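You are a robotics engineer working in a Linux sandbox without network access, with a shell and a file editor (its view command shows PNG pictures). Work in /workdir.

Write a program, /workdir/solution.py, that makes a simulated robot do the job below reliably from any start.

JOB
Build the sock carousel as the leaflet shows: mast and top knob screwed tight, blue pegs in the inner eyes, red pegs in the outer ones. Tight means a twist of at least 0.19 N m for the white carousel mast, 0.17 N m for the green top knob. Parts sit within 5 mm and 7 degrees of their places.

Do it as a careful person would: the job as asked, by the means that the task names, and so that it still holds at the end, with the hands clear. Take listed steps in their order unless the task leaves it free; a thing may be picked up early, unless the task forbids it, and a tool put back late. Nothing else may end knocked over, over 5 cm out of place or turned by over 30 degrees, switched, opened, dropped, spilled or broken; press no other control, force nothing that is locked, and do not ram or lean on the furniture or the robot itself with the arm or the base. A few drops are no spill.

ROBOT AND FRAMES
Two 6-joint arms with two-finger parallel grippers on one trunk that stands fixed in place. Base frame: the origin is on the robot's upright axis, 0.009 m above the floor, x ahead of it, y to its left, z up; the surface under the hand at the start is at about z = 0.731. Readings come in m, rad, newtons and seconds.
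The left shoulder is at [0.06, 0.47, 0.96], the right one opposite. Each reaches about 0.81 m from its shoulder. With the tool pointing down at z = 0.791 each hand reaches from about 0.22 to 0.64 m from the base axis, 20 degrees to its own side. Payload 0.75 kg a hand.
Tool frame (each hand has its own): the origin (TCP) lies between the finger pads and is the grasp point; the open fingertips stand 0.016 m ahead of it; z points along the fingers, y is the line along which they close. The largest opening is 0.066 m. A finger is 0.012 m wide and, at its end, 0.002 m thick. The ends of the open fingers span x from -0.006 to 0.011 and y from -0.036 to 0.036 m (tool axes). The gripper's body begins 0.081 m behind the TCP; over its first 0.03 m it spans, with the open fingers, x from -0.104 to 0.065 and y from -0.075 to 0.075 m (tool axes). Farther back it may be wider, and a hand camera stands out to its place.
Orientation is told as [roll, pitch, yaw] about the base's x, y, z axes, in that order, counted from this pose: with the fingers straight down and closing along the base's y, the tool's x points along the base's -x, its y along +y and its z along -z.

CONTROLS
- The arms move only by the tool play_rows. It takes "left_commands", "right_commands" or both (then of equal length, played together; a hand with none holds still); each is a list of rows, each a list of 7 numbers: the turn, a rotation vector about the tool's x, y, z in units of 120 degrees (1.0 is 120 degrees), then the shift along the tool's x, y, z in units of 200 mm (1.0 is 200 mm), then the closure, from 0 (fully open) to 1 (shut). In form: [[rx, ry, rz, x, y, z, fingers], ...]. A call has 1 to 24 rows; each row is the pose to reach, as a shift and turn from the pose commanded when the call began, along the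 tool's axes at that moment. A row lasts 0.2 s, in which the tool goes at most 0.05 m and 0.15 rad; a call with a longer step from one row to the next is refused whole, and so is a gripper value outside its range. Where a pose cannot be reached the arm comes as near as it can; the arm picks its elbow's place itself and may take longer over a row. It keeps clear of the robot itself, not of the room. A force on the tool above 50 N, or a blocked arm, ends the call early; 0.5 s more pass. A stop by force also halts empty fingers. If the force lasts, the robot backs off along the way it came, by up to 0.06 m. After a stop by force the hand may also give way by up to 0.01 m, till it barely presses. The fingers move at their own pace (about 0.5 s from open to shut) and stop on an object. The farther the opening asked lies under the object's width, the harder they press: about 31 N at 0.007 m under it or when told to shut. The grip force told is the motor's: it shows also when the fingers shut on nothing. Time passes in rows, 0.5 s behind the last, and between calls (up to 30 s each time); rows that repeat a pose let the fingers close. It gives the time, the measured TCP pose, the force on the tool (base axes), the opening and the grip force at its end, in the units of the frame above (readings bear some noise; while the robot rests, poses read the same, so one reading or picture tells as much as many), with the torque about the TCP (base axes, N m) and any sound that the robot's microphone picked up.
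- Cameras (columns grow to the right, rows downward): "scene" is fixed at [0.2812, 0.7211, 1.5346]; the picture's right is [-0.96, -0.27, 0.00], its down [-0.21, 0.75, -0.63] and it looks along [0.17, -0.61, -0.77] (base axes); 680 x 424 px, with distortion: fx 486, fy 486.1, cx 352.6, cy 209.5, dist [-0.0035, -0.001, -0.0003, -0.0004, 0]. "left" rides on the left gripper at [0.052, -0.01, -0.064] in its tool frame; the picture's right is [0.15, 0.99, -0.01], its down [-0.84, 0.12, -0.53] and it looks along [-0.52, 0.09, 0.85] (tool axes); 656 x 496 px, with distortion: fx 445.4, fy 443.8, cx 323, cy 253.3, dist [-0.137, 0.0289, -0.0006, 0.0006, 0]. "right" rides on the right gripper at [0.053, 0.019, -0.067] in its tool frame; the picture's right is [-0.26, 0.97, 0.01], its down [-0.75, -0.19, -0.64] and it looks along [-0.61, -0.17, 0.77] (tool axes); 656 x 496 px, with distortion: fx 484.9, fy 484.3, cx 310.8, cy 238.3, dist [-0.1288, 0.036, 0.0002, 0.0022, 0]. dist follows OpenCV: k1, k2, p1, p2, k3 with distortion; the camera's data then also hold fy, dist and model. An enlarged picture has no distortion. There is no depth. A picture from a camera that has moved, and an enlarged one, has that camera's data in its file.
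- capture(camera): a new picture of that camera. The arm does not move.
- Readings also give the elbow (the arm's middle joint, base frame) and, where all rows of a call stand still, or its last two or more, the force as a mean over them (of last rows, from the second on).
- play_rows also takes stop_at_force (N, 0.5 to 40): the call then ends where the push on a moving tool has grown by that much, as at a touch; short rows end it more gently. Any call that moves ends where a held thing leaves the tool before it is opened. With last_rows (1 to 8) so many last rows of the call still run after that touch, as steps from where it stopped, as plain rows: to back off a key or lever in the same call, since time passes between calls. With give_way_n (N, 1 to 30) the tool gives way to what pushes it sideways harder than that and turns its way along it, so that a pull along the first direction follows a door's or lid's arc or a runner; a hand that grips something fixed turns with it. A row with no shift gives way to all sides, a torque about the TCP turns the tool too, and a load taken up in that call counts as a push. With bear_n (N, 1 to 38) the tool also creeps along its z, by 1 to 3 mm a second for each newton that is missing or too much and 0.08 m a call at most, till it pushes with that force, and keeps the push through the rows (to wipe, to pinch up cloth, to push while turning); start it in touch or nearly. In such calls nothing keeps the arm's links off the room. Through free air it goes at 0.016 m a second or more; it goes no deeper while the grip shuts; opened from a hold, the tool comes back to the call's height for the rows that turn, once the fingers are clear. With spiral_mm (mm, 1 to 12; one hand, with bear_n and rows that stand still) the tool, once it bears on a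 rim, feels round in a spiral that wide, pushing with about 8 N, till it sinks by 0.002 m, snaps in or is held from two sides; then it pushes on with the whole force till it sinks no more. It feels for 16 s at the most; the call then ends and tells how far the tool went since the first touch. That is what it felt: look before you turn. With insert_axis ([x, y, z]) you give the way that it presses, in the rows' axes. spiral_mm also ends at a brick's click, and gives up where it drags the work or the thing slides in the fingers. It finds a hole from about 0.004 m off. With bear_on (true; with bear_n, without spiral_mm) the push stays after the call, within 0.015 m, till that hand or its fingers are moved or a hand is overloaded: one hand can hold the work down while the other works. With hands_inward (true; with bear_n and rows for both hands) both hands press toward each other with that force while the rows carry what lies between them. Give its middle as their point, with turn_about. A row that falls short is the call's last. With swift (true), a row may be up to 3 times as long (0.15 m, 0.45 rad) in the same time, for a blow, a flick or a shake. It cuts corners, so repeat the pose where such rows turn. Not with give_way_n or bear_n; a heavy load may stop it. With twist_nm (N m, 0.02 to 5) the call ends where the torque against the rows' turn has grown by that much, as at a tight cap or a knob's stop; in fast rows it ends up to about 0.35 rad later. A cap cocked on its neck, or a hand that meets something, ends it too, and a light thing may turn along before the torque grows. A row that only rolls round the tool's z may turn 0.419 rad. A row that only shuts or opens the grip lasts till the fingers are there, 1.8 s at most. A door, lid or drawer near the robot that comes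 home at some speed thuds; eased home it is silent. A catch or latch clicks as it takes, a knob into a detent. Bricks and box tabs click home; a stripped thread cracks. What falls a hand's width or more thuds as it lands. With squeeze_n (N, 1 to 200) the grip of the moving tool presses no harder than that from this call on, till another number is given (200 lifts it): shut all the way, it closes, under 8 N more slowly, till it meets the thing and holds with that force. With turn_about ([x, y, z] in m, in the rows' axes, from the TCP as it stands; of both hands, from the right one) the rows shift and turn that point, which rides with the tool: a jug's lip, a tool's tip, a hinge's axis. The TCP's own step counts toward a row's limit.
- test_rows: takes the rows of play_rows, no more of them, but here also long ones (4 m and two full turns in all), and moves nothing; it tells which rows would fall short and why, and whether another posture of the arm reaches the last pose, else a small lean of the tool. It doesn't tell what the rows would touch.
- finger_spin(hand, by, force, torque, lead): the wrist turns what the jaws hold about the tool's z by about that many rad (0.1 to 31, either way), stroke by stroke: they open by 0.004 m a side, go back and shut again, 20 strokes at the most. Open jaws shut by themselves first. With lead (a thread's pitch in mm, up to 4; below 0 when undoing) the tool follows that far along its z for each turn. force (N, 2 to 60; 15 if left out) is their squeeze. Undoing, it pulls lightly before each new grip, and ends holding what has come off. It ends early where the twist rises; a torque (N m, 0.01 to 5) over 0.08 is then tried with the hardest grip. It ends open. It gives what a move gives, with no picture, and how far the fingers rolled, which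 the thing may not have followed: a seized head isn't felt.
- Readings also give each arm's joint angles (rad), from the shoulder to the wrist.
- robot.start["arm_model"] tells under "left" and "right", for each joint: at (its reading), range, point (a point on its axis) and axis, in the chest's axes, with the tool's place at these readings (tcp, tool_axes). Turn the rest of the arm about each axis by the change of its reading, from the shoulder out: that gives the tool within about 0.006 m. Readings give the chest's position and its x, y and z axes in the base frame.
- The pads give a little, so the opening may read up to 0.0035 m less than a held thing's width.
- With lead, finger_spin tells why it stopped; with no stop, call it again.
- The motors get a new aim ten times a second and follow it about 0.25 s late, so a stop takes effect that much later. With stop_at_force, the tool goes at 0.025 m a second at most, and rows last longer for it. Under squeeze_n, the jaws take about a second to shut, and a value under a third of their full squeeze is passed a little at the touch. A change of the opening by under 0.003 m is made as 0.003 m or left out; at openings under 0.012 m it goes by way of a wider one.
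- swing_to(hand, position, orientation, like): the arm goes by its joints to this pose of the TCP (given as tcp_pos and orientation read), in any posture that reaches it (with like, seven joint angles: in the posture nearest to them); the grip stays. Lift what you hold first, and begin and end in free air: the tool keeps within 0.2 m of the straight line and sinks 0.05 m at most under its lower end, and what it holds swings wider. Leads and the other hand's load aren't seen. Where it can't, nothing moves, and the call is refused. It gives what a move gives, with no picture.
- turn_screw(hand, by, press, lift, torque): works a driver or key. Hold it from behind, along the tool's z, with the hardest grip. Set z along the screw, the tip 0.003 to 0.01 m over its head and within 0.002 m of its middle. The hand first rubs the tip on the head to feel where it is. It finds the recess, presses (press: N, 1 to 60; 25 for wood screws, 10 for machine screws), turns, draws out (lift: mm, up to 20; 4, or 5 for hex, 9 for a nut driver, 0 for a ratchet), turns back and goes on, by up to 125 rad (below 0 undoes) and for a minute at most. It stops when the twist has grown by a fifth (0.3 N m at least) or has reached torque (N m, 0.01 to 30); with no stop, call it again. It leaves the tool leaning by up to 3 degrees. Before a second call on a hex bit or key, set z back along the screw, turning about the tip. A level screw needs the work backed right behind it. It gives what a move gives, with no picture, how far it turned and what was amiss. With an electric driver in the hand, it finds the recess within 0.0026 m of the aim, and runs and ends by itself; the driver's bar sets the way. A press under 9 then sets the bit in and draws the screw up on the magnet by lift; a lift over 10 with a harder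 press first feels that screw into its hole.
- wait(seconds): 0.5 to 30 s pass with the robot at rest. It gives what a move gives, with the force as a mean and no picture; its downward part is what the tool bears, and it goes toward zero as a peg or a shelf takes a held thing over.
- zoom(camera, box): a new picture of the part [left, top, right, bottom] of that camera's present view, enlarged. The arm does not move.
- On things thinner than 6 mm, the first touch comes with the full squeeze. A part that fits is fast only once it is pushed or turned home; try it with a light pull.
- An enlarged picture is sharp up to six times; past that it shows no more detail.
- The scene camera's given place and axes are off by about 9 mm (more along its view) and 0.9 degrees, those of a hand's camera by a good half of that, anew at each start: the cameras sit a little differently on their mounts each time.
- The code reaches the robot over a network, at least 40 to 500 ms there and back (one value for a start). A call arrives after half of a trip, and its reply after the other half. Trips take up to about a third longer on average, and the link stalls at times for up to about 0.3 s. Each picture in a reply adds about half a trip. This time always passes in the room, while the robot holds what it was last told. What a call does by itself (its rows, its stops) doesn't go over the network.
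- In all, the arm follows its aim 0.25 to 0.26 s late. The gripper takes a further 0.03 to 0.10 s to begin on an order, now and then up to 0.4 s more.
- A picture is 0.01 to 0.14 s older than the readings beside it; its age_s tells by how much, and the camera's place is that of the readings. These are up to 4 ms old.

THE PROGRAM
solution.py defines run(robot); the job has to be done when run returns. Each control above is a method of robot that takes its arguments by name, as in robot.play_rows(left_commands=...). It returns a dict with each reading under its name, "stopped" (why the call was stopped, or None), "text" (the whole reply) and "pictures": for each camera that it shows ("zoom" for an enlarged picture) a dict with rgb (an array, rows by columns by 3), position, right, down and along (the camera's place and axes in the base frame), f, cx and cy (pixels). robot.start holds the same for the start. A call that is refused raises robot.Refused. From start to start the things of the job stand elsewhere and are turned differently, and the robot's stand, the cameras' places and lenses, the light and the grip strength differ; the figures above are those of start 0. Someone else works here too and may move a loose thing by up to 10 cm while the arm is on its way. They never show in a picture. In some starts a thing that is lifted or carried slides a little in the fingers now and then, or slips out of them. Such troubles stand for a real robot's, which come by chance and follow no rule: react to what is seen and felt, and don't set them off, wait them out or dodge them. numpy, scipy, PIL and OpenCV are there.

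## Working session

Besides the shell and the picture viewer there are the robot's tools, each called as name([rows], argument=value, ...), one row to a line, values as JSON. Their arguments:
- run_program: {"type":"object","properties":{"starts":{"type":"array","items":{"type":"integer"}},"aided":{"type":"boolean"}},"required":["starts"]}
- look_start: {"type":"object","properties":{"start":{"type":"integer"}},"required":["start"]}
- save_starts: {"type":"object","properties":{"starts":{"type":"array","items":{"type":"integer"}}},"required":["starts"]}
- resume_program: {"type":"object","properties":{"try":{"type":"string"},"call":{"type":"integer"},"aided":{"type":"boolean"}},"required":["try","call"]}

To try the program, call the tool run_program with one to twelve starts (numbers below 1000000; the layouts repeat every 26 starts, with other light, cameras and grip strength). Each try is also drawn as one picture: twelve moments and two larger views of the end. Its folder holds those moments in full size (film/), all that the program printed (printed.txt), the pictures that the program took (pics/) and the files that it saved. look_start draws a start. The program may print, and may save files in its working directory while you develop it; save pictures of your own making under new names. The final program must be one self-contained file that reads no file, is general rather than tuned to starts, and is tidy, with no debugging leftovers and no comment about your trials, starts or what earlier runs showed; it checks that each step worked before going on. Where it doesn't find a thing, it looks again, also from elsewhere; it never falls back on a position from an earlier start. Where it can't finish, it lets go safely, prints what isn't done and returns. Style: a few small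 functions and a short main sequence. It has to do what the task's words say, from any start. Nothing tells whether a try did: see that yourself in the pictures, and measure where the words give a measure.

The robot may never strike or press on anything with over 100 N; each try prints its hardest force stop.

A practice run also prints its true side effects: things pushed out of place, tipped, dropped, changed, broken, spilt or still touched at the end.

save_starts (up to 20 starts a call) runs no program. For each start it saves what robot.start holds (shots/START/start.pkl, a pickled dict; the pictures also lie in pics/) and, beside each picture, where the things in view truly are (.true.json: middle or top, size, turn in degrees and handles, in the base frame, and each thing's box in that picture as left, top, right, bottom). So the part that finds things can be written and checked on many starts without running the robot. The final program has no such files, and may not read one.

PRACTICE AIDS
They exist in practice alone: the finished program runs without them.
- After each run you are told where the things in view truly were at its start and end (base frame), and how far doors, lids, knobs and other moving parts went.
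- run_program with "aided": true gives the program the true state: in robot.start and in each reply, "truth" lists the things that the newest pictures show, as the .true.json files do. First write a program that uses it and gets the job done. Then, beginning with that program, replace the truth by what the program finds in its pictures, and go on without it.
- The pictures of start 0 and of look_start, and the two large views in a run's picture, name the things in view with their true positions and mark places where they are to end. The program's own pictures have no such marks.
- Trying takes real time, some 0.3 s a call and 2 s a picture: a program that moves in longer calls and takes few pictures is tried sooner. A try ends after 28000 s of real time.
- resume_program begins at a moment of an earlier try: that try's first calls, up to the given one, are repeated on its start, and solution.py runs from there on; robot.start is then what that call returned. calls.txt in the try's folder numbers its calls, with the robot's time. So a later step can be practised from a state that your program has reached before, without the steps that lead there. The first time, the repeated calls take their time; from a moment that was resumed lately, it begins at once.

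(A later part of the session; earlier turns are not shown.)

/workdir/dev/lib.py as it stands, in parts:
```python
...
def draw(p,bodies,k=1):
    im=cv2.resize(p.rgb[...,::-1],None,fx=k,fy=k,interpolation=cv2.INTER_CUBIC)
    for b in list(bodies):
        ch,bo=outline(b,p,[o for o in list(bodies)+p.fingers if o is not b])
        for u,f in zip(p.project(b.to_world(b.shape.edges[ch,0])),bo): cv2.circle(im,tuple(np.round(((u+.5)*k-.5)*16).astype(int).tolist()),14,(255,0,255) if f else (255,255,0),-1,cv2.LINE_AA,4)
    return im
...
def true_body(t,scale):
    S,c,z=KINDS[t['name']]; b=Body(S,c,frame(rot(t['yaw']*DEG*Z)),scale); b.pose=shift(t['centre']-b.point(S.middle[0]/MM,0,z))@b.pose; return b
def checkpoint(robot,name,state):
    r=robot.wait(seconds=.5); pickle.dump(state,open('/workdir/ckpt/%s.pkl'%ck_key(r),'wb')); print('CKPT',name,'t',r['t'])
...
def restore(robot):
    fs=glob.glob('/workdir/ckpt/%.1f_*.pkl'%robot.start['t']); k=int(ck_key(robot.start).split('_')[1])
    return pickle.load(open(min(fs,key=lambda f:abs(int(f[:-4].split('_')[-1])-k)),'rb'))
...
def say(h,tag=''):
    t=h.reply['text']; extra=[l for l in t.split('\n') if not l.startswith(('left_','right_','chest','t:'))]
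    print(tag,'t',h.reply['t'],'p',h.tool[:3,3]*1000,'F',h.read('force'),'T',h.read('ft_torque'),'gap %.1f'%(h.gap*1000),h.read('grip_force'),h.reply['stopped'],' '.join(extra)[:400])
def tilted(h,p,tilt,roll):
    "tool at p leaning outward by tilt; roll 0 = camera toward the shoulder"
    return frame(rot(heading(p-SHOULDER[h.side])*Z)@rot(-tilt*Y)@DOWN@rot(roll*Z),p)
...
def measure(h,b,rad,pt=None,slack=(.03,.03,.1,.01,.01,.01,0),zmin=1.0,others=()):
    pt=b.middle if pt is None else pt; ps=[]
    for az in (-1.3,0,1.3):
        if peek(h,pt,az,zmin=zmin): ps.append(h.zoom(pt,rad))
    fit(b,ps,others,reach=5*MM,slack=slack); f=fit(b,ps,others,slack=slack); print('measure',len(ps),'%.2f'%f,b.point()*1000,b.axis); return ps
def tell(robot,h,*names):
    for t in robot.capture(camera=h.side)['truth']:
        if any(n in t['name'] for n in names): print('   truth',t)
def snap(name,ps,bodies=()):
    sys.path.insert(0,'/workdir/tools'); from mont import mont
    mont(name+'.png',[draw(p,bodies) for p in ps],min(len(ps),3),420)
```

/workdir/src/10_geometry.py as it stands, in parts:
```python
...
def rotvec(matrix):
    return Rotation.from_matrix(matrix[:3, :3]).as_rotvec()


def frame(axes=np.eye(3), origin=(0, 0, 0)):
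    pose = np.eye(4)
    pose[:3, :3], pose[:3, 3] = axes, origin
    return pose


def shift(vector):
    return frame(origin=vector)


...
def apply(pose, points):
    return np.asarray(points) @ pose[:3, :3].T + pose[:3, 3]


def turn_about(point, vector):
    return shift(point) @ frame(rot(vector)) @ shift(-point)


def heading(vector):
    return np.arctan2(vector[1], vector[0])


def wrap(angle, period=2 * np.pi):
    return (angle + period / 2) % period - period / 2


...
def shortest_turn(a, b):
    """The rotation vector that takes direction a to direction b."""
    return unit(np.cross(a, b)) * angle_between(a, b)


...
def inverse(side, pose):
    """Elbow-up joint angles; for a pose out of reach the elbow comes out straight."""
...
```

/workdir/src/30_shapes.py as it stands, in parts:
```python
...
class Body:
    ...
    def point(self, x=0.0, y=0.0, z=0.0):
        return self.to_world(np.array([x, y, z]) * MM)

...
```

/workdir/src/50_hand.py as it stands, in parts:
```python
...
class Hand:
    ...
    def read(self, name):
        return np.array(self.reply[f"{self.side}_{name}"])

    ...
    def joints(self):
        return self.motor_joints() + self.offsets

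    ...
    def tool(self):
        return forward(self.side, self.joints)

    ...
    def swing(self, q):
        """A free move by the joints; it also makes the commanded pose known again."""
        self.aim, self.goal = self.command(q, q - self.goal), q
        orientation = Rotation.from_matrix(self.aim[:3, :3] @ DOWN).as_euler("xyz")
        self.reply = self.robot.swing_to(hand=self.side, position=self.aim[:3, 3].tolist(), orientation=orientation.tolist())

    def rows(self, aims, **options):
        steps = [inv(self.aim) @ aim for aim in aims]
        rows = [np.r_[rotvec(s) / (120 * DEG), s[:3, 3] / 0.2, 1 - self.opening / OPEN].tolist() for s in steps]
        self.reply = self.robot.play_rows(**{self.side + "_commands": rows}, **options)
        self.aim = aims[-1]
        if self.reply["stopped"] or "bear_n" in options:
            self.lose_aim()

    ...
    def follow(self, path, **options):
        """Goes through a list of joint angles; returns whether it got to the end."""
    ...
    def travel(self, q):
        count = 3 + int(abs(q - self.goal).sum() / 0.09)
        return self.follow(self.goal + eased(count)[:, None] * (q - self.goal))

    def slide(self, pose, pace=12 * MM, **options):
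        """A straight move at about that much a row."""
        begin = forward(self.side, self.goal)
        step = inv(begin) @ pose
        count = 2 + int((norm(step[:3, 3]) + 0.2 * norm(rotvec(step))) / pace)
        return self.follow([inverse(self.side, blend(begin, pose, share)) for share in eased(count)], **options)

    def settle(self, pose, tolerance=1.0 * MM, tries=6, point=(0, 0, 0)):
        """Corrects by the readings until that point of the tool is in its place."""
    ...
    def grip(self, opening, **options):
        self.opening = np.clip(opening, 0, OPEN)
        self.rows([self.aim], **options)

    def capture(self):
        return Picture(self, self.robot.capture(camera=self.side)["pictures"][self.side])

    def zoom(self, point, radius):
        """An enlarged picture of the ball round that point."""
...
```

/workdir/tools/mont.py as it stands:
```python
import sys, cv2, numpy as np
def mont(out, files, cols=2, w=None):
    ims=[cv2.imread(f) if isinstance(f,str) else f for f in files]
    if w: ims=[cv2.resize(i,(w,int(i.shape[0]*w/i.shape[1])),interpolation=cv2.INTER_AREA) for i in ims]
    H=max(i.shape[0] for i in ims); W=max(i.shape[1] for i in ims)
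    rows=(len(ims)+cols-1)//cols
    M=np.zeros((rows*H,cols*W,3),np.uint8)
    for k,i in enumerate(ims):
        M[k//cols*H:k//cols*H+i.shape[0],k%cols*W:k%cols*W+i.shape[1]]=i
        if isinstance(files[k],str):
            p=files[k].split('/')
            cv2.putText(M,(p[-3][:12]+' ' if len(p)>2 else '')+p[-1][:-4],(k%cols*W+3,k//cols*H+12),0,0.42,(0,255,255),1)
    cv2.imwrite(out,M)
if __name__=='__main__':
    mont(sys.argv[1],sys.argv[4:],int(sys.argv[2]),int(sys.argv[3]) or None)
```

run_program(starts=[1], aided=true)

```text
start 1: the program ran to its end; ended at 440 s after 141 calls; force stops 0; side effects: sc mast is still touched; picture: runs/011_start1/film.png
truly, at the start (base frame, m): weighted carousel foot middle [0.369, -0.124, 0.762], turned 76.0 degrees; black thrust collar middle [0.557, 0.052, 0.746], turned 157.0 degrees; green square hub middle [0.585, 0.169, 0.756], turned -139.0 degrees; white carousel arm middle [0.346, 0.183, 0.76], turned -103.0 degrees; blue swivel peg middle [0.287, -0.273, 0.784], turned 68.0 degrees; red swivel peg middle [0.25, -0.424, 0.784], turned 60.0 degrees; white carousel arm middle [0.403, 0.186, 0.756], turned 75.0 degrees; blue swivel peg middle [0.357, -0.397, 0.784], turned -118.0 degrees; red swivel peg middle [0.32, -0.455, 0.78], turned -53.0 degrees; white carousel arm middle [0.452, 0.159, 0.76], turned -103.0 degrees; blue swivel peg middle [0.37, -0.347, 0.784], turned 88.0 degrees; red swivel peg middle [0.275, -0.324, 0.784], turned -166.0 degrees; white carousel arm middle [0.508, 0.157, 0.757], turned 76.0 degrees; blue swivel peg middle [0.359, -0.282, 0.78], turned -143.0 degrees; red swivel peg middle [0.263, -0.374, 0.784], turned 81.0 degrees; white carousel mast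 middle [0.465, -0.458, 0.846], turned -69.0 degrees
truly, at the end (base frame, m): weighted carousel foot middle [0.369, -0.124, 0.762], turned 76.0 degrees; black thrust collar middle [0.557, 0.052, 0.746], turned 157.0 degrees; green square hub middle [0.585, 0.169, 0.756], turned -139.0 degrees; white carousel arm middle [0.346, 0.183, 0.76], turned -103.0 degrees; blue swivel peg middle [0.287, -0.273, 0.784], turned 68.0 degrees; red swivel peg middle [0.25, -0.424, 0.784], turned 60.0 degrees; white carousel arm middle [0.403, 0.186, 0.756], turned 75.0 degrees; blue swivel peg middle [0.357, -0.397, 0.784], turned -118.0 degrees; red swivel peg middle [0.319, -0.455, 0.78], turned -53.0 degrees; white carousel arm middle [0.452, 0.159, 0.76], turned -103.0 degrees; blue swivel peg middle [0.369, -0.347, 0.784], turned 88.0 degrees; red swivel peg middle [0.275, -0.324, 0.784], turned -166.0 degrees; white carousel arm middle [0.508, 0.157, 0.757], turned 76.0 degrees; blue swivel peg middle [0.359, -0.282, 0.78], turned -143.0 degrees; red swivel peg middle [0.263, -0.374, 0.784], turned 81.0 degrees; white carousel mast middle [0.369, -0.124, 0.883], turned 50.0 degrees
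ite carousel mast', 'centre': [0.368, -0.123, 0.901], 'size': [0.037, 0.037, 0.209], 'yaw': -22.0, 'tilt': 0, 'foot_top_z': [0.797, 1.006]}
[ 0.2   0.05 16.21]
CKPT hover t 324.1
10 t 325.4 p [ 374.8  -118.53  932.21] F [1.5 2.  4.5] T [-0.26  0.17  0.05] gap 35.6 30.6 None right joints allow a turn about the tool's z of: [2.967, -2.967]
[ 0.8   0.65 12.3 ]
5 t 326.9 p [ 373.49 -118.56  926.81] F [0.7 1.8 7.2] T [ 0.09 -0.17 -0.01] gap 35.6 30.9 None right joints allow a turn about the tool's z of: [2.967, -2.967]
[-1.09  0.16  6.92]
0 t 328.4 p [ 373.59 -118.56  926.81] F [ 2.2  2.8 15.9] T [-0.37  0.27  0.01] gap 35.6 31.0 None right joints allow a turn about the tool's z of: [2.967, -2.967]
[-0.51  0.72  6.9 ]
-5 t 329.9 p [ 373.59 -118.56  926.83] F [-2.  -0.7 20.1] T [-0.4   0.28 -0.03] gap 35.6 31.3 None right joints allow a turn about the tool's z of: [2.967, -2.967]
[0.28 1.39 6.88]
spin t 362.1 p [ 367.6  -125.45  927.95] F [-1.8  1.2  0.2] T [-0.52 -0.25  0.  ] gap 36.0 13.7 the arm has no room for the strokes fingers rolled: 2.67 strokes: 5 stopped: the arm has no room for the strokes
   truth {'name': 'weighted carousel foot', 'centre': [0.369, -0.123, 0.762], 'size': [0.162, 0.162, 0.05], 'yaw': 76.0, 'tilt': 0, 'foot_top_z': [0.737, 0.787]}
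   truth {'name': 'white carousel mast', 'centre': [0.369, -0.124, 0.884], 'size': [0.037, 0.037, 0.209], 'yaw': -173.0, 'tilt': 0, 'foot_top_z': [0.78, 0.988]}
spin t 412.9 p [ 369.71 -123.06  927.97] F [ 0.8  3.1 -0.2] T [-0.09 -0.53  0.02] gap 36.0 13.8 the arm has no room for the strokes fingers rolled: 2.339 strokes: 5 stopped: the arm has no room for the strokes
   truth {'name': 'weighted carousel foot', 'centre': [0.369, -0.124, 0.762], 'size': [0.162, 0.162, 0.05], 'yaw': 76.0, 'tilt': 0, 'foot_top_z': [0.737, 0.787]}
   truth {'name': 'white carousel mast', 'centre': [0.369, -0.124, 0.883], 'size': [0.037, 0.037, 0.209], 'yaw': 50.0, 'tilt': 0, 'foot_top_z': [0.779, 0.988]}
spin t 439.8 p [ 369.55 -123.46  927.9 ] F [-1.9 -0.7 -0.2] T [-0.12 -0.53  0.01] gap 36.0 13.4 the arm has no room for the strokes fingers rolled: 0.052 strokes: 3 stopped: the arm has no room for the strokes
   truth {'name': 'weighted carousel foot', 'centre': [0.369, -0.124, 0.762], 'size': [0.162, 0.162, 0.05], 'yaw': 76.0, 'tilt': 0, 'foot_top_z': [0.737, 0.787]}
   truth {'name': 'white carousel mast', 'centre': [0.369, -0.124, 0.883], 'size': [0.037, 0.037, 0.209], 'yaw': 50.0, 'tilt': 0, 'foot_top_z': [0.779, 0.988]}
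```

```bash
cd /workdir; head -14 runs/011_start1/printed.txt | cut -c1-200; grep -n "324.1" runs/011_start1/calls.txt; python3 - <<'EOF'
import cv2,numpy as np
cv2.imwrite('view/a.png',np.vstack([cv2.imread(f'runs/011_start1/{n}.png') for n in 'ab']))
EOF
```

```text
measure 3 0.72 [ 369.59 -122.31  738.14] [0. 0. 1.]
measure 3 0.83 [ 466.03 -456.55  740.51] [0. 0. 1.]
   truth {'name': 'white carousel mast', 'centre': [0.465, -0.458, 0.846], 'size': [0.037, 0.037, 0.209], 'yaw': -69.0, 'tilt': 0, 'foot_top_z': [0.741, 0.95]}
 t 290.2 p [ 470.87 -456.54  888.29] F [ 2.5 -0.2  5.5] T [0.02 0.26 0.  ] gap 66.0 0.0 None right joints allow a turn about the tool's z of: [2.967, -2.967]
grip t 291.7 p [ 470.97 -456.54  888.18] F [ 3.  -0.5  4.9] T [-0.03  0.33  0.  ] gap 35.6 31.0 None right joints allow a turn about the tool's z of: [2.967, -2.967]
lift t 294.4 p [ 469.37 -455.64 1006.39] F [ 1.4  0.3 -7.9] T [-0.08 -0.27  0.03] gap 35.6 30.5 None right joints allow a turn about the tool's z of: [2.967, -2.967]
0.66996699669967 [  0.16  -0.33 100.  ] [-2.3   0.15 57.29] [[  123.3   -992.37     0.17     5.74]
 [ -992.37  -123.3     -0.1      1.43]
 [    0.12    -0.16 -1000.     147.19]]
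   truth {'name': 'weighted carousel foot', 'centre': [0.369, -0.124, 0.762], 'size': [0.162, 0.162, 0.05], 'yaw': 76.0, 'tilt': 0, 'foot_top_z': [0.737, 0.787]}
   truth {'name': 'white carousel mast', 'centre': [0.368, -0.123, 0.901], 'size': [0.037, 0.037, 0.209], 'yaw': -22.0, 'tilt': 0, 'foot_top_z': [0.797, 1.006]}
[ 0.2   0.05 16.21]
CKPT hover t 324.1
10 t 325.4 p [ 374.8  -118.53  932.21] F [1.5 2.  4.5] T [-0.26  0.17  0.05] gap 35.6 30.6 None right joints allow a turn about the tool's z of: [2.967, -2.967]
124:124 324.1 s wait
```

View /workdir/view/a.png

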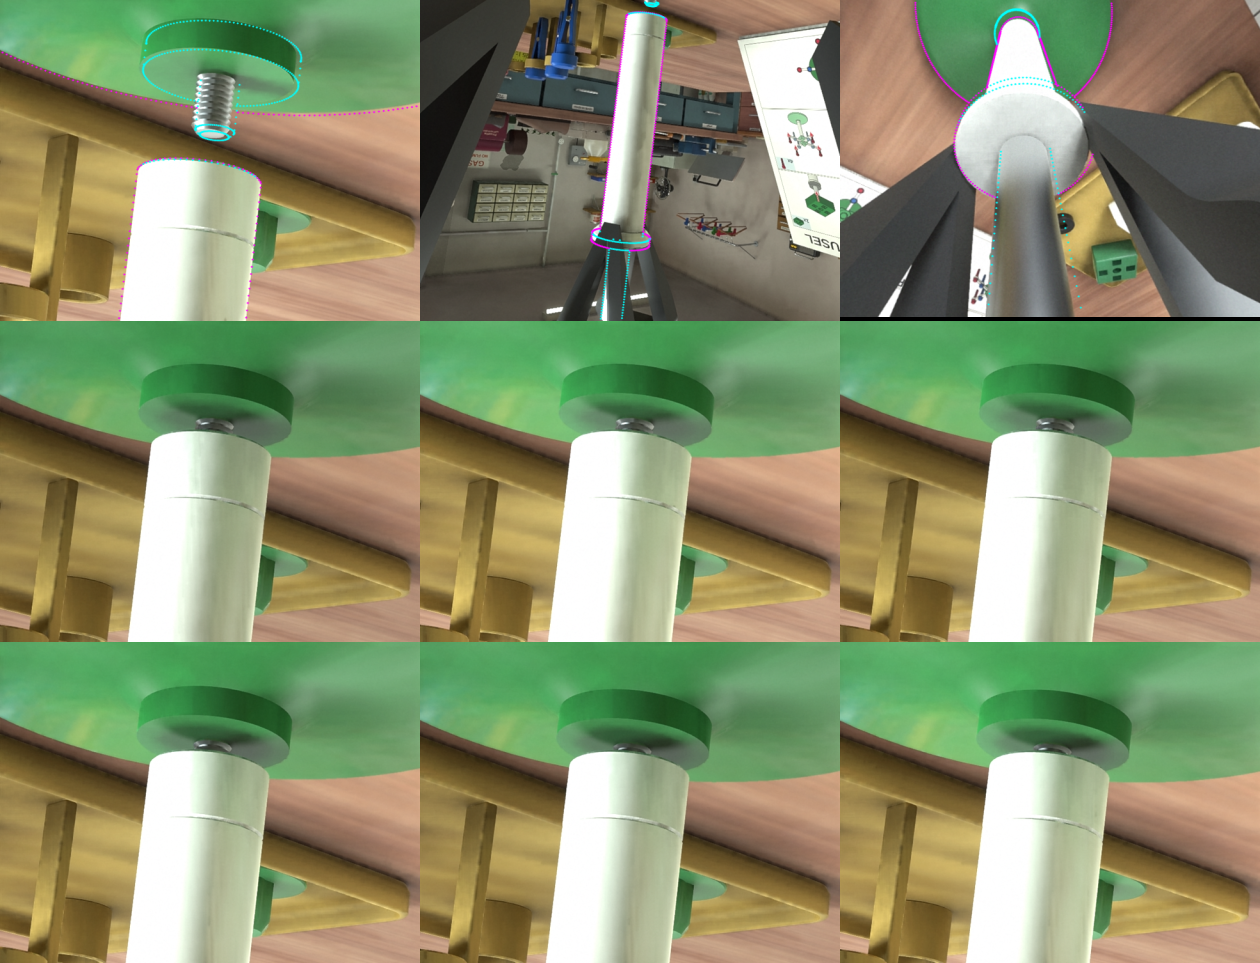

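```bash
cd /workdir && sed -i "s/if not l.startswith(('left_','right_','chest','t:'))/if not l.startswith(('left','right','chest','t:'))/" dev/lib.py && sed -i "s/print('   truth',t)/print('   truth',t['name'][-6:],t['centre'],t['yaw'],t['tilt'])/" dev/lib.py && cat > solution.py <<'EOF'
import sys; sys.path.insert(0,'/workdir/dev')
from lib import *
def run(robot):
    H,foot,mast,held,P,tr=restore(robot); L,h=H
    for g in H: g.robot=robot; g.reply=robot.start
    h.slide(shift(3*MM*Z)@P,2*MM); say(h); h.grip(.046); tell(robot,L,'mast')
    z=7
    def G(roll): return tilted(h,foot.point(0,0,32+z+133+6),0,roll)
    def seen():
        p=L.zoom(foot.point(0,0,45),.035); mast.pose=shift(foot.point(0,0,32+z)); fit(mast,[p],reach=2*MM,slack=(0,0,0,.0003,.0003,.01,0)); return (mast.point()-foot.point(0,0,32))[2]*1000
    print(seen())
    for k in range(9):
        h.slide(G(-2.7),20*MM) if k==0 else h.travel(inverse('right',G(-2.7)))
        h.settle(G(-2.7)); h.grip(0,squeeze_n=8); q=h.goal; q2=inverse('right',G(2.7))
        ok=h.follow([q+(q2-q)*s for s in np.linspace(0,1,49)[1:]],twist_nm=.12); z-=1.07*(h.joints-q)[5]/5.4; say(h,'%d roll %.2f z %.2f'%(k,h.joints[5],seen()))
        if not ok or abs(h.read('ft_torque')[2])>.15: break
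        h.grip(.046)
    h.grip(.046); say(h,'open'); h.swing(inverse('right',G(-2))); h.settle(G(-2)); h.grip(0,squeeze_n=200); say(h); tell(robot,L,'mast','foot')
    checkpoint(robot,'seated',(H,foot,mast,tr))
    q=h.goal
    for k in range(1,22):
        h.follow([q+np.eye(6)[5]*k*.02]); print('%.3f %.2f'%(h.joints[5]-q[5],h.read('ft_torque')[2]),h.reply.get('sound',''),end=' | ')
    say(h); tell(robot,L,'mast','foot'); print(h.reply.keys())
EOF
```

```text
(no output)
```

resume_program(try="runs/011_start1", call=124, aided=true)

```text
start 1: the program ran to its end; ended at 575 s after 117 calls; force stops 0; side effects: sc mast is still touched; picture: runs/012_start1/film.png
truly, at the start (base frame, m): weighted carousel foot middle [0.369, -0.124, 0.762], turned 76.0 degrees; black thrust collar middle [0.557, 0.052, 0.746], turned 157.0 degrees; green square hub middle [0.585, 0.169, 0.756], turned -139.0 degrees; white carousel arm middle [0.346, 0.183, 0.76], turned -103.0 degrees; blue swivel peg middle [0.287, -0.273, 0.784], turned 68.0 degrees; red swivel peg middle [0.25, -0.424, 0.784], turned 60.0 degrees; white carousel arm middle [0.403, 0.186, 0.756], turned 75.0 degrees; blue swivel peg middle [0.357, -0.397, 0.784], turned -118.0 degrees; red swivel peg middle [0.32, -0.455, 0.78], turned -53.0 degrees; white carousel arm middle [0.452, 0.159, 0.76], turned -103.0 degrees; blue swivel peg middle [0.37, -0.347, 0.784], turned 88.0 degrees; red swivel peg middle [0.275, -0.324, 0.784], turned -166.0 degrees; white carousel arm middle [0.508, 0.157, 0.757], turned 76.0 degrees; blue swivel peg middle [0.359, -0.282, 0.78], turned -143.0 degrees; red swivel peg middle [0.263, -0.374, 0.784], turned 81.0 degrees; white carousel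 mast middle [0.465, -0.458, 0.846], turned -69.0 degrees
truly, at the end (base frame, m): weighted carousel foot middle [0.363, -0.117, 0.762], turned 49.0 degrees; black thrust collar middle [0.557, 0.052, 0.746], turned 157.0 degrees; green square hub middle [0.585, 0.169, 0.756], turned -139.0 degrees; white carousel arm middle [0.346, 0.183, 0.76], turned -103.0 degrees; blue swivel peg middle [0.287, -0.273, 0.784], turned 68.0 degrees; red swivel peg middle [0.25, -0.424, 0.784], turned 60.0 degrees; white carousel arm middle [0.403, 0.186, 0.756], turned 75.0 degrees; blue swivel peg middle [0.357, -0.397, 0.784], turned -118.0 degrees; red swivel peg middle [0.319, -0.455, 0.78], turned -53.0 degrees; white carousel arm middle [0.452, 0.159, 0.76], turned -103.0 degrees; blue swivel peg middle [0.369, -0.347, 0.784], turned 88.0 degrees; white carousel arm middle [0.508, 0.157, 0.757], turned 76.0 degrees; blue swivel peg middle [0.359, -0.282, 0.78], turned -143.0 degrees; red swivel peg middle [0.263, -0.374, 0.784], turned 81.0 degrees; white carousel mast middle [0.363, -0.117, 0.878], turned 40.0 degrees; green top knob middle [0.486, -0.333, 0.754], turned -64.0 degrees
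 t 326.3 p [ 373.59 -118.65  927.01] F [ 2.   2.5 10.1] T [-0.2   0.09 -0.02] gap 35.6 31.5 None 
   truth l mast [0.369, -0.124, 0.885] -22.0 0
6.2216004336470565
0 roll 2.70 z 6.57 t 355.2 p [ 371.1  -126.35  927.62] F [-0.1 -2.6 -4.3] T [-0.19  0.38  0.04] gap 36.2 7.7 None 
1 roll 2.70 z 6.53 t 386.1 p [ 372.61 -124.75  929.22] F [-1.8 -4.1  0.4] T [0.14 0.25 0.01] gap 35.8 8.7 None 
2 roll 2.69 z 5.85 t 421.9 p [ 372.61 -125.35  927.42] F [-5.2 -9.   0.5] T [-0.22  0.22  0.07] gap 35.8 7.3 None 
3 roll 2.70 z 1.15 t 456.7 p [ 364.46 -118.96  926.04] F [-0.9 -2.1 -0.6] T [-0.13  0.26  0.04] gap 35.8 6.1 None 
4 roll 2.70 z 3.61 t 490.6 p [ 370.79 -121.07  925.44] F [5.8 6.6 0.2] T [-0.13  0.3   0.03] gap 36.0 8.6 None 
5 roll 2.69 z 2.97 t 521.6 p [ 373.   -124.07  923.53] F [-5.8 -8.6 -5.2] T [ 0.26 -0.07  0.07] gap 36.0 6.0 None 
6 roll 0.50 z 1.90 t 550.4 p [ 372.   -126.07  922.63] F [2.8 3.7 0.9] T [-0.27  0.13 -0.23] gap 36.2 8.5 stopped in row 5 (right hand): the torque grew by the amount asked; the commanded pose is now the measured one stopped in row 5 (right hand): the torque grew by the amount asked; the commanded pose is now the measured one
open t 551.3 p [ 372.2  -125.87  922.63] F [3.  4.  1.1] T [-0.25  0.13 -0.05] gap 46.2 0.1 None 
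 t 557.2 p [ 370.79 -123.97  923.23] F [7.2 7.7 3. ] T [ 0.   -0.11  0.03] gap 35.4 31.0 None 
   truth l foot [0.371, -0.128, 0.763] 65.0 1
   truth l mast [0.372, -0.127, 0.879] 61.0 1
CKPT seated t 558.3
0.004 0.18  | 0.029 0.15  | 0.046 0.14  | 0.069 0.04  | 0.090 0.13  | 0.102 0.17  | 0.128 0.09  | 0.136 0.24  | 0.165 0.18  | 0.170 0.24  | 0.192 0.18  | 0.211 0.27  | 0.237 0.22  | 0.250 0.25  | 0.257 0.37  | 0.275 0.41  | 0.298 0.42  | 0.313 0.45  | 0.344 0.42  | 0.356 0.46  | 0.377 0.44  |  t 574.5 p [ 362.04 -114.18  922.74] F [-9.2 -6.5 -2.5] T [ 0.73 -0.57  0.44] gap 35.4 31.3 None 
   truth l foot [0.363, -0.117, 0.762] 49.0 0
   truth l mast [0.363, -0.117, 0.878] 40.0 0
dict_keys(['stopped', 'text', 't', 'left_tcp_pos', 'left_orientation', 'left_force', 'left_ft_torque', 'left_finger_gap', 'left_grip_force', 'left_joint angles', 'left_elbow', 'right_tcp_pos', 'right_orientation', 'right_force', 'right_ft_torque', 'right_finger_gap', 'right_grip_force', 'right_joint angles', 'right_elbow', "right joints allow a turn about the tool's z of", 'chest position', 'chest axes', 'truth', 'pictures'])
```

```bash
cd /workdir && cat > solution.py <<'EOF'
import sys; sys.path.insert(0,'/workdir/dev')
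from lib import *
def run(robot):
    H,foot,mast,held,P,tr=restore(robot); L,h=H
    for g in H: g.robot=robot; g.reply=robot.start
    h.slide(shift(3*MM*Z)@P,2*MM); h.grip(.05); print('trim',h.trim*1000); h.trim*=0
    L.slide(shift(.15*Z)@L.tool); L.travel(PARKED*MIRROR['left'])
    def G(roll,dz): return tilted(h,foot.point(0,0,32+6+133)+dz*Z,0,roll)
    def st(t): print(t,(h.tool[:3,3]-G(0,dz)[:3,3])*1000,h.read('force'),h.read('ft_torque'),(h.joints-h.goal)*1000)
    def inhand():
        p=h.capture(); mast.pose=shift(foot.point(0,0,38)); fit(mast,[p],reach=3*MM,slack=(0.002,0.002,0,.01,.01,.002,0)); print('in hand',apply(inv(h.tool),mast.point(0,0,133))*1000); return p
    ps=[]
    for dz,op in ((.012,.05),(.012,0),(.0,0)):
        h.travel(inverse('right',G(-2.7,dz))); h.swing(h.goal); h.settle(G(-2.7,dz),.0006); h.trim*=0; st('settled'); inhand(); h.grip(op,squeeze_n=10); st('grip'); ps.append(inhand()); q=h.joints
        for k in range(1,7):
            h.follow([q+np.eye(6)[5]*.9*(k-1+s) for s in np.linspace(0,1,9)[1:]]); st(k)
        inhand(); h.grip(.05); tell(robot,h,'foot','mast')
    snap('a',ps,[mast])
    h.travel(inverse('right',G(0,.008))); h.settle(G(0,.008),.0006)
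    for k in range(2):
        h.reply=robot.finger_spin(hand=h.side,by=31,force=10,torque=.3,lead=1.25); say(h,'spin'); tell(robot,h,'mast','foot')
EOF
```

```text
(no output)
```

resume_program(try="runs/011_start1", call=124, aided=true)

```text
start 1: the program ran to its end; ended at 511 s after 74 calls; force stops 0; side effects: sc mast is still touched; picture: runs/013_start1/film.png
truly, at the start (base frame, m): weighted carousel foot middle [0.369, -0.124, 0.762], turned 76.0 degrees; black thrust collar middle [0.557, 0.052, 0.746], turned 157.0 degrees; green square hub middle [0.585, 0.169, 0.756], turned -139.0 degrees; white carousel arm middle [0.346, 0.183, 0.76], turned -103.0 degrees; blue swivel peg middle [0.287, -0.273, 0.784], turned 68.0 degrees; red swivel peg middle [0.25, -0.424, 0.784], turned 60.0 degrees; white carousel arm middle [0.403, 0.186, 0.756], turned 75.0 degrees; blue swivel peg middle [0.357, -0.397, 0.784], turned -118.0 degrees; red swivel peg middle [0.32, -0.455, 0.78], turned -53.0 degrees; white carousel arm middle [0.452, 0.159, 0.76], turned -103.0 degrees; blue swivel peg middle [0.37, -0.347, 0.784], turned 88.0 degrees; red swivel peg middle [0.275, -0.324, 0.784], turned -166.0 degrees; white carousel arm middle [0.508, 0.157, 0.757], turned 76.0 degrees; blue swivel peg middle [0.359, -0.282, 0.78], turned -143.0 degrees; red swivel peg middle [0.263, -0.374, 0.784], turned 81.0 degrees; white carousel mast middle [0.465, -0.458, 0.846], turned -69.0 degrees
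truly, at the end (base frame, m): weighted carousel foot middle [0.371, -0.127, 0.762], turned 74.0 degrees; black thrust collar middle [0.557, 0.052, 0.746], turned 157.0 degrees; green square hub middle [0.585, 0.169, 0.756], turned -139.0 degrees; white carousel arm middle [0.346, 0.183, 0.76], turned -103.0 degrees; blue swivel peg middle [0.287, -0.273, 0.784], turned 68.0 degrees; red swivel peg middle [0.25, -0.424, 0.784], turned 60.0 degrees; white carousel arm middle [0.403, 0.186, 0.756], turned 75.0 degrees; blue swivel peg middle [0.357, -0.397, 0.784], turned -118.0 degrees; red swivel peg middle [0.319, -0.455, 0.78], turned -53.0 degrees; white carousel arm middle [0.452, 0.159, 0.76], turned -103.0 degrees; blue swivel peg middle [0.369, -0.347, 0.784], turned 88.0 degrees; red swivel peg middle [0.275, -0.324, 0.784], turned -166.0 degrees; white carousel arm middle [0.508, 0.157, 0.757], turned 76.0 degrees; blue swivel peg middle [0.359, -0.282, 0.78], turned -143.0 degrees; red swivel peg middle [0.263, -0.374, 0.784], turned 81.0 degrees; white carousel mast middle [0.371, -0.127, 0.882], turned -72.0 degrees
22.0 0
settled [ 0.24 -0.15 -0.09] [-9.3 -9.9 -2. ] [ 0.18 -0.16  0.03] [-0.42  0.82 -1.01 -0.43  1.05 -0.54]
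in hand [-0.61  0.09 12.88]
grip [ 0.54  0.15 -0.29] [-2.2 -4.   1.8] [-0.2   0.26 -0.02] [-0.68  1.54 -1.48  0.08 -0.51  1.08]
in hand [-0.93  0.17 12.71]
1 [ 0.34 -0.15 -0.49] [-2.9 -2.3 -6.3] [ 0.17 -0.14  0.03] [ 0.03 -0.14  0.92 -0.33  0.54 -6.68]
2 [-0.06 -0.35 -0.49] [-4.6 -5.9 -5.7] [ 0.17 -0.14  0.07] [ 0.48 -0.45  1.42 -0.56  1.98 -4.2 ]
3 [-0.16 -0.25 -0.69] [-6.  -6.4 -5.6] [ 0.25 -0.19  0.02] [ 0.51 -0.11  1.56  0.1   1.7  -0.36]
4 [-0.27 -0.05 -0.8 ] [ 1.4  0.5 -3.2] [0.13 0.05 0.01] [ 1.75  0.59  0.8  -1.79  2.26 -1.62]
5 [-0.26 -0.05 -0.99] [-3.2 -2.8 -7.6] [ 0.18 -0.12  0.02] [0.8  0.38 1.8  0.49 0.89 0.89]
6 [ 0.54 -0.55 -1.39] [-2.9 -3.  -6.9] [ 0.24 -0.25  0.06] [-1.46  1.83  0.85  1.1   1.21 -4.55]
in hand [-0.87  0.14 12.79]
   truth l foot [0.37, -0.124, 0.762] 76.0 0
   truth l mast [0.37, -0.124, 0.883] 28.0 0
settled [ 0.31 -0.2  -0.09] [10.8 13.4  0.3] [-0.14  0.27 -0.03] [-0.04 -0.93  1.83 -1.81 -2.74  1.56]
in hand [-0.78  0.69  2.32]
grip [-0.38 -0.9   0.52] [11.9 12.9  0.9] [-0.34  0.19 -0.02] [ 0.26 -5.4   6.96 -2.25 -4.31  2.  ]
in hand [0.01 0.23 3.03]
1 [-0.59 -0.7   0.51] [1.3 2.  0.1] [-0.13  0.02  0.01] [ 2.21 -1.89  3.08 -3.89 -4.1  -4.47]
2 [-0.59 -0.6   0.51] [-4.2 -5.   0.6] [0.09 0.16 0.04] [ 2.68 -1.45  2.38 -4.68 -3.55  0.14]
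3 [ 1.73 -3.1   0.02] [-3.6 -5.3 -0.2] [ 0.21 -0.2   0.03] [-4.98 -2.66  6.05 -3.81 -7.02 -0.65]
4 [ 2.02 -3.5  -0.29] [5.2 4.6 0.3] [-0.15 -0.13  0.07] [-5.32 -1.17  4.71 -5.52 -4.88 -4.47]
5 [ 1.52 -4.2  -0.09] [-5.  -6.3  0. ] [-0.13 -0.11  0.07] [-5.71 -0.7   3.27 -5.07  1.37 -1.08]
6 [ 1.03 -4.1  -0.39] [6.3 5.1 0.8] [-0.26  0.39  0.05] [-6.51 -0.33  3.69 -0.84  1.98 -4.14]
in hand [0.06 0.19 3.13]
   truth l foot [0.371, -0.127, 0.762] 74.0 0
   truth l mast [0.371, -0.127, 0.882] 79.0 0
spin t 484.0 p [ 371.73 -125.36  925.95] F [0.4 3.3 0.8] T [-0.3   0.1   0.05] gap 35.8 8.4 the arm has no room for the strokes fingers rolled: 2.67 strokes: 5 stopped: the arm has no room for the strokes
   truth l foot [0.371, -0.127, 0.762] 74.0 0
   truth l mast [0.371, -0.127, 0.882] -72.0 0
spin t 511.2 p [ 373.37 -123.26  926.1 ] F [ 2.8  4.4 -0.3] T [-0.53 -0.18  0.04] gap 35.8 9.0 the arm has no room for the strokes fingers rolled: 0.052 strokes: 3 stopped: the arm has no room for the strokes
   truth l foot [0.371, -0.127, 0.762] 74.0 0
   truth l mast [0.371, -0.127, 0.882] -72.0 0
```

```bash
cd /workdir && head -13 runs/013_start1/printed.txt | cut -c1-200
```

```text
trim [ 1.01 -1.5  -5.84 -1.84  1.4   0.42]
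settled [0.14 0.15 0.52] [-8.3 -9.6 -1.7] [ 0.05  0.01 -0.02] [-0.82 -0.63 -0.77  1.95  0.09 -3.52]
in hand [-1.02  0.37 13.44]
grip [ 0.64  0.35 -0.19] [-10.3 -10.4  -1.8] [ 0.26 -0.16 -0.03] [-0.9   3.4  -4.8   0.92  2.74 -3.37]
in hand [-1.24  0.48 12.89]
1 [0.44 0.25 0.11] [-3.9 -4.5 -3.2] [ 0.15 -0.1  -0.05] [-0.58 -0.78  0.21  1.83  0.83 -3.82]
2 [ 1.04 -0.15  0.4 ] [-5.3 -5.8 -3.7] [ 0.18 -0.17  0.02] [-0.26 -1.14 -0.22 -2.63  0.96  3.55]
3 [ 0.54 -0.25  0.4 ] [ 2.   1.7 -1.1] [ 0.05 -0.01  0.04] [ 0.04 -1.35  0.11 -1.77  2.58  3.62]
4 [ 0.04 -0.15  0.51] [-2.2 -3.  -1. ] [-0.27  0.09  0.02] [-0.18 -1.75  0.41  1.02  3.51 -5.25]
5 [0.74 0.25 0.51] [-4.9 -4.9 -1.4] [ 0.19 -0.11  0.  ] [-0.8  -1.39 -0.18  1.2   0.44 -1.89]
6 [ 0.44 -0.05  0.51] [-1.2 -1.8 -2.5] [ 0.18 -0.19  0.02] [-0.93 -0.95 -0.89  1.63  3.47 -3.16]
in hand [-0.94 -0.17 13.68]
   truth l foot [0.369, -0.123, 0.762] 76.0 0
```

View /workdir/runs/013_start1/a.png

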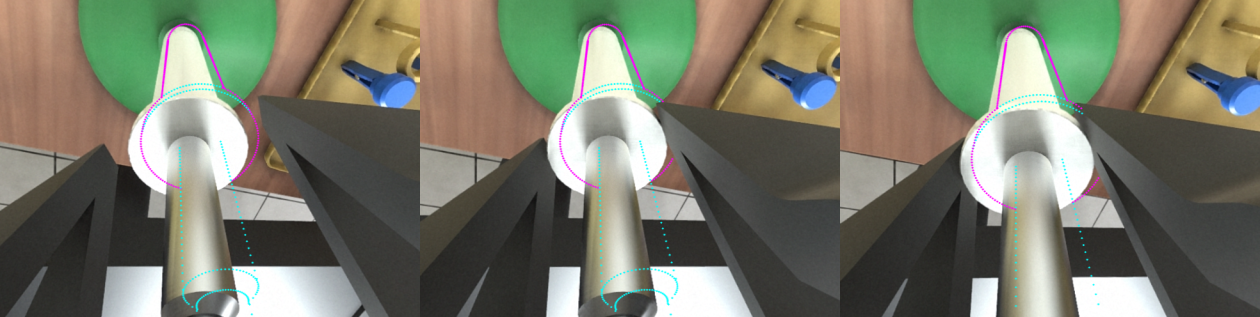

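```bash
cd /workdir
cat >> dev/lib.py <<'EOF'
def dscrew(robot,h,part,zg,width,top=.4):
    E=np.eye(6)[5]
    def G(roll): return tilted(h,part.point(0,0,zg)+.012*Z,0,roll)
    def centre(roll):
        h.travel(inverse(h.side,G(roll))); h.trim*=0; h.swing(h.goal); f=fit(part,[h.capture()],slack=(0,0,0,.005,.005,.002,0)); h.settle(G(roll),.0007); h.trim*=0; h.goal=h.joints; h.follow([h.goal]); return f
    for k in range(9):
        f=centre(-2.7); h.grip(0,squeeze_n=7); q=h.goal
        ok=h.follow([q+E*5.4*s for s in np.linspace(0,1,19)[1:]],twist_nm=.1); say(h,'%d %.2f %s roll %.2f'%(k,f,part.point()*1000,h.joints[5])); h.grip(width+.012)
        part.pose=shift(-Z*.0002*(h.joints-q)[5])@part.pose
        if not ok: break
    centre(-1); h.grip(0,squeeze_n=200); tell(robot,h,'mast','foot','knob'); h.slide(shift(-.012*Z)@h.tool); say(h,'press'); q=h.goal
    for k in range(1,25):
        h.rows([h.aim@frame(rot(.02*Z))]*3); T=h.read('ft_torque')[2]; print('%.3f %.2f'%(h.joints[5]-q[5],T),end=' | ')
        if T>top: break
    say(h); h.rows([h.aim@frame(rot(-.03*Z),-.012*Z)]); h.grip(width+.012); h.slide(shift(.1*Z)@h.tool); tell(robot,h,'mast','foot','knob'); h.swing(h.goal)
def dpick(h,b,G,op,up=.1):
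    h.opening=op; A=G@shift(-.02*Z); h.trim*=0
    h.travel(inverse(h.side,shift((1.03-A[2,3])*Z)@A)); h.swing(h.goal); h.slide(shift(.03*Z)@A); f=fit(b,[h.capture()],slack=(.02,.02,.05,.005,.005,.0005,0))
    h.slide(A); h.slide(G,5*MM); h.settle(G); h.grip(0); say(h,'grip %.2f'%f); held=inv(h.tool)@b.pose; held[1,3]-=apply(inv(h.tool),G[:3,3])[1]
    h.slide(shift((1.05-G[2,3])*Z)@G); b.pose=h.tool@held; p=h.capture(); f=fit(b,[p],slack=(.05,.05,.05,.002,.002,.002,0)); new=inv(h.tool)@b.pose
    print('in hand %.2f'%f,(new-held)[:3,3]*1000,rotvec(new@inv(held))/DEG); return new,draw(p,[b])
EOF
cat > solution.py <<'EOF'
import sys; sys.path[:0]=['/workdir/dev','/workdir/tools']
from lib import *
from mont import mont
def run(robot):
    H,foot,mast,held,P,tr=restore(robot); L,h=H; sc=foot.scale
    for g in H: g.robot=robot; g.reply=robot.start
    B=lambda n:true_body([t for t in tr if n in t['name']][0],sc)
    h.slide(shift(3*MM*Z)@P,2*MM); h.grip(.05)
    L.slide(shift(.15*Z)@L.tool); L.travel(PARKED*MIRROR['left'])
    mast.pose=shift(foot.point(0,0,38)); dscrew(robot,h,mast,133,.037,.45)
    measure(h,mast,.05,mast.point(0,0,160),zmin=1.04); print(foot.point(0,0,32)*1000); h.travel(PARKED)
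    ims=[]; parts=[]
    for n,z,zg,op in(('collar',135,1.5,.05),('hub',144,10,.066)):
        b=B(n); measure(L,b,.05); parts.append(b)
        p=b.point(0,0,zg); G=tilted(L,p,.6,0)
        if n=='hub': G=turn_about(p,Z*wrap(b.yaw-heading(G[:3,1]),np.pi/2))@G
        G=shift(.003*Z)@G@shift(-FINGERTIPS)
        held,im=dpick(L,b,G,op); ims.append(im)
        t=mast.point(0,0,z); P=shift(t-b.point())@turn_about(b.point(),Z*(heading(t-SHOULDER['left'])-heading(L.tool[:3,2])))@turn_about(b.point(),shortest_turn(b.axis,Z))@L.tool
        top=(196-z)*sc*MM; L.travel(inverse('left',shift((top+.03)*Z)@P)); L.slide(shift(top*Z)@P); L.settle(shift(top*Z)@P,.7*MM,8,held[:3,3])
        for dz in (top,top-.012,top-.024,0.003):
            if dz<top: L.slide(shift(dz*Z)@P,3*MM)
            print(n,(apply(L.tool,held[:3,3])-t)*1000,round(dz*1000,1),L.read('force'))
        L.grip(op); L.slide(L.tool@shift(-.04*Z)); L.slide(shift((1.05-L.tool[2,3])*Z)@L.tool); tell(robot,L,n,'mast')
    mont('a.png',ims,2,500)
    checkpoint(robot,'hub',(H,foot,mast,*parts,tr))
EOF
```

```text
(no output)
```

resume_program(try="runs/011_start1", call=124, aided=true)

```text
start 1: the program crashed; ended at 523 s after 109 calls; force stops 0; side effects: the hand isn't clear of sc mast; picture: runs/014_start1/film.png
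truly, at the start (base frame, m): weighted carousel foot middle [0.369, -0.124, 0.762], turned 76.0 degrees; black thrust collar middle [0.557, 0.052, 0.746], turned 157.0 degrees; green square hub middle [0.585, 0.169, 0.756], turned -139.0 degrees; white carousel arm middle [0.346, 0.183, 0.76], turned -103.0 degrees; blue swivel peg middle [0.287, -0.273, 0.784], turned 68.0 degrees; red swivel peg middle [0.25, -0.424, 0.784], turned 60.0 degrees; white carousel arm middle [0.403, 0.186, 0.756], turned 75.0 degrees; blue swivel peg middle [0.357, -0.397, 0.784], turned -118.0 degrees; red swivel peg middle [0.32, -0.455, 0.78], turned -53.0 degrees; white carousel arm middle [0.452, 0.159, 0.76], turned -103.0 degrees; blue swivel peg middle [0.37, -0.347, 0.784], turned 88.0 degrees; red swivel peg middle [0.275, -0.324, 0.784], turned -166.0 degrees; white carousel arm middle [0.508, 0.157, 0.757], turned 76.0 degrees; blue swivel peg middle [0.359, -0.282, 0.78], turned -143.0 degrees; red swivel peg middle [0.263, -0.374, 0.784], turned 81.0 degrees; white carousel mast middle [0.465, -0.458, 0.846], turned -69.0 degrees
truly, at the end (base frame, m): weighted carousel foot middle [0.369, -0.144, 0.762], turned 57.0 degrees; black thrust collar middle [0.557, 0.052, 0.746], turned 157.0 degrees; green square hub middle [0.585, 0.169, 0.756], turned -139.0 degrees; white carousel arm middle [0.346, 0.183, 0.76], turned -103.0 degrees; blue swivel peg middle [0.287, -0.273, 0.784], turned 68.0 degrees; red swivel peg middle [0.25, -0.424, 0.784], turned 60.0 degrees; white carousel arm middle [0.403, 0.186, 0.756], turned 75.0 degrees; blue swivel peg middle [0.357, -0.397, 0.784], turned -118.0 degrees; red swivel peg middle [0.319, -0.455, 0.78], turned -53.0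 degrees; white carousel arm middle [0.452, 0.159, 0.76], turned -103.0 degrees; blue swivel peg middle [0.369, -0.347, 0.784], turned 88.0 degrees; red swivel peg middle [0.275, -0.324, 0.784], turned -166.0 degrees; white carousel arm middle [0.508, 0.157, 0.757], turned 76.0 degrees; blue swivel peg middle [0.359, -0.282, 0.78], turned -143.0 degrees; red swivel peg middle [0.263, -0.374, 0.784], turned 81.0 degrees; white carousel mast middle [0.369, -0.144, 0.878], turned 48.0 degrees
8 None 
5 1.00 [ 370.15 -139.63  772.27] roll 1.01 t 492.6 p [ 372.27 -142.76  927.87] F [4.  5.8 4.2] T [-0.4   0.15 -0.09] gap 36.4 6.3 stopped in row 14 (right hand): the torque grew by the amount asked; the commanded pose is now the measured one stopped in row 14 (right hand): the torque grew by the amount asked; the commanded pose is now the measured one
   truth l foot [0.369, -0.144, 0.762] 57.0 0
   truth l mast [0.368, -0.144, 0.878] 59.0 0
   truth p knob [0.486, -0.333, 0.754] -64.0 0
press t 506.4 p [ 369.58 -141.67  927.23] F [ 0.6  0.1 20.8] T [-0.55  0.86  0.03] gap 35.8 31.9 None 
0.003 0.15 | 0.011 0.24 | 0.037 0.15 | 0.056 0.20 | 0.077 0.18 | 0.091 0.22 | 0.109 0.25 | 0.127 0.26 | 0.151 0.25 | 0.173 0.21 | 0.182 0.32 | 0.182 0.49 |  t 520.5 p [ 369.78 -141.57  927.13] F [-1.6 -2.9 19.3] T [-0.17  0.08  0.49] gap 35.8 31.3 None 
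Traceback (most recent call last):
  File "solution.py", line 10, in run
    mast.pose=shift(foot.point(0,0,38)); dscrew(robot,h,mast,133,.037,.45)
                                         ~~~~~~^^^^^^^^^^^^^^^^^^^^^^^^^^^
  File "/workdir/dev/lib.py", line 82, in dscrew
    say(h); h.rows([h.aim@frame(rot(-.03*Z),-.012*Z)]); h.grip(width+.012); h.slide(shift(.1*Z)@h.tool); tell(robot,h,'mast','foot','knob'); h.swing(h.goal)
                                                                            ~~~~~~~^^^^^^^^^^^^^^^^^^^^
  File "/workdir/src/50_hand.py", line 89, in slide
    return self.follow([inverse(self.side, blend(begin, pose, share)) for share in eased(count)], **options)
           ~~~~~~~~~~~^^^^^^^^^^^^^^^^^^^^^^^^^^^^^^^^^^^^^^^^^^^^^^^^^^^^^^^^^^^^^^^^^^^^^^^^^^^^^^^^^^^^^^
  File "/workdir/src/50_hand.py", line 75, in follow
    self.rows(aims[first:first + 24], **options)
    ~~~~~~~~~^^^^^^^^^^^^^^^^^^^^^^^^^^^^^^^^^^^
  File "/workdir/src/50_hand.py", line 61, in rows
    self.reply = self.robot.play_rows(**{self.side + "_commands": rows}, **options)
                 ~~~~~~~~~~~~~~~~~~~~^^^^^^^^^^^^^^^^^^^^^^^^^^^^^^^^^^^^^^^^^^^^^^
Refused: row 1 steps farther than a row can; nothing moved
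```

```bash
cd /workdir && head -5 runs/014_start1/printed.txt | cut -c1-170
```

```text
0 0.99 [ 369.38 -122.73  777.73] roll 2.69 t 361.6 p [ 370.33 -131.34  930.73] F [-0.7 -3.3  0.1] T [ 0.17 -0.13  0.01] gap 36.4 4.7 None 
1 0.99 [ 369.2  -130.53  776.74] roll 2.70 t 389.8 p [ 369.74 -133.44  931.15] F [3.1 1.4 0.9] T [0.15 0.   0.03] gap 36.2 7.3 None 
2 0.99 [ 368.82 -133.25  775.57] roll 2.69 t 417.6 p [ 369.34 -134.74  931.07] F [ 1.4 -0.2  0.2] T [ 0.03 -0.34  0.08] gap 36.0 5.0 None 
3 0.99 [ 368.93 -133.33  774.57] roll 2.69 t 442.8 p [ 370.75 -138.84  929.45] F [-0.1 -1.9  0.5] T [0.12 0.   0.05] gap 36.2 7.5 None 
4 1.00 [ 369.71 -139.04  773.53] roll 2.70 t 469.3 p [ 370.66 -140.25  928.49] F [ 0.1 -0.4  0.6] T [ 0.18 -0.25 -0.01] gap 36.4 4.8 None 
```

```bash
cd /workdir
python3 - <<'EOF'
p='/workdir/dev/lib.py'; s=open(p).read()
s=s.replace("h.grip(0,squeeze_n=7); q=h.goal","h.grip(0,squeeze_n=16); h.trim=inverse(h.side,shift(-.012*Z)@h.tool)-h.joints; q=h.goal; h.follow([q,q])")
s=s.replace("np.linspace(0,1,19)[1:]],twist_nm=.1)","np.linspace(0,1,41)[1:]],twist_nm=.12); h.trim*=0; h.follow([h.goal])")
s=s.replace("h.slide(shift(-.012*Z)@h.tool); say(h,'press'); q=h.goal","h.trim=inverse(h.side,shift(-.025*Z)@h.tool)-h.joints; q=h.goal; h.follow([q,q]); say(h,'press')")
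s=s.replace("h.rows([h.aim@frame(rot(.02*Z))]*3)","h.follow([q+E*.03*k]*3)")
s=s.replace("h.rows([h.aim@frame(rot(-.03*Z),-.012*Z)])","h.trim*=0; h.goal=h.joints; h.follow([h.goal])")
open(p,'w').write(s)
EOF
```

```text
(no output)
```

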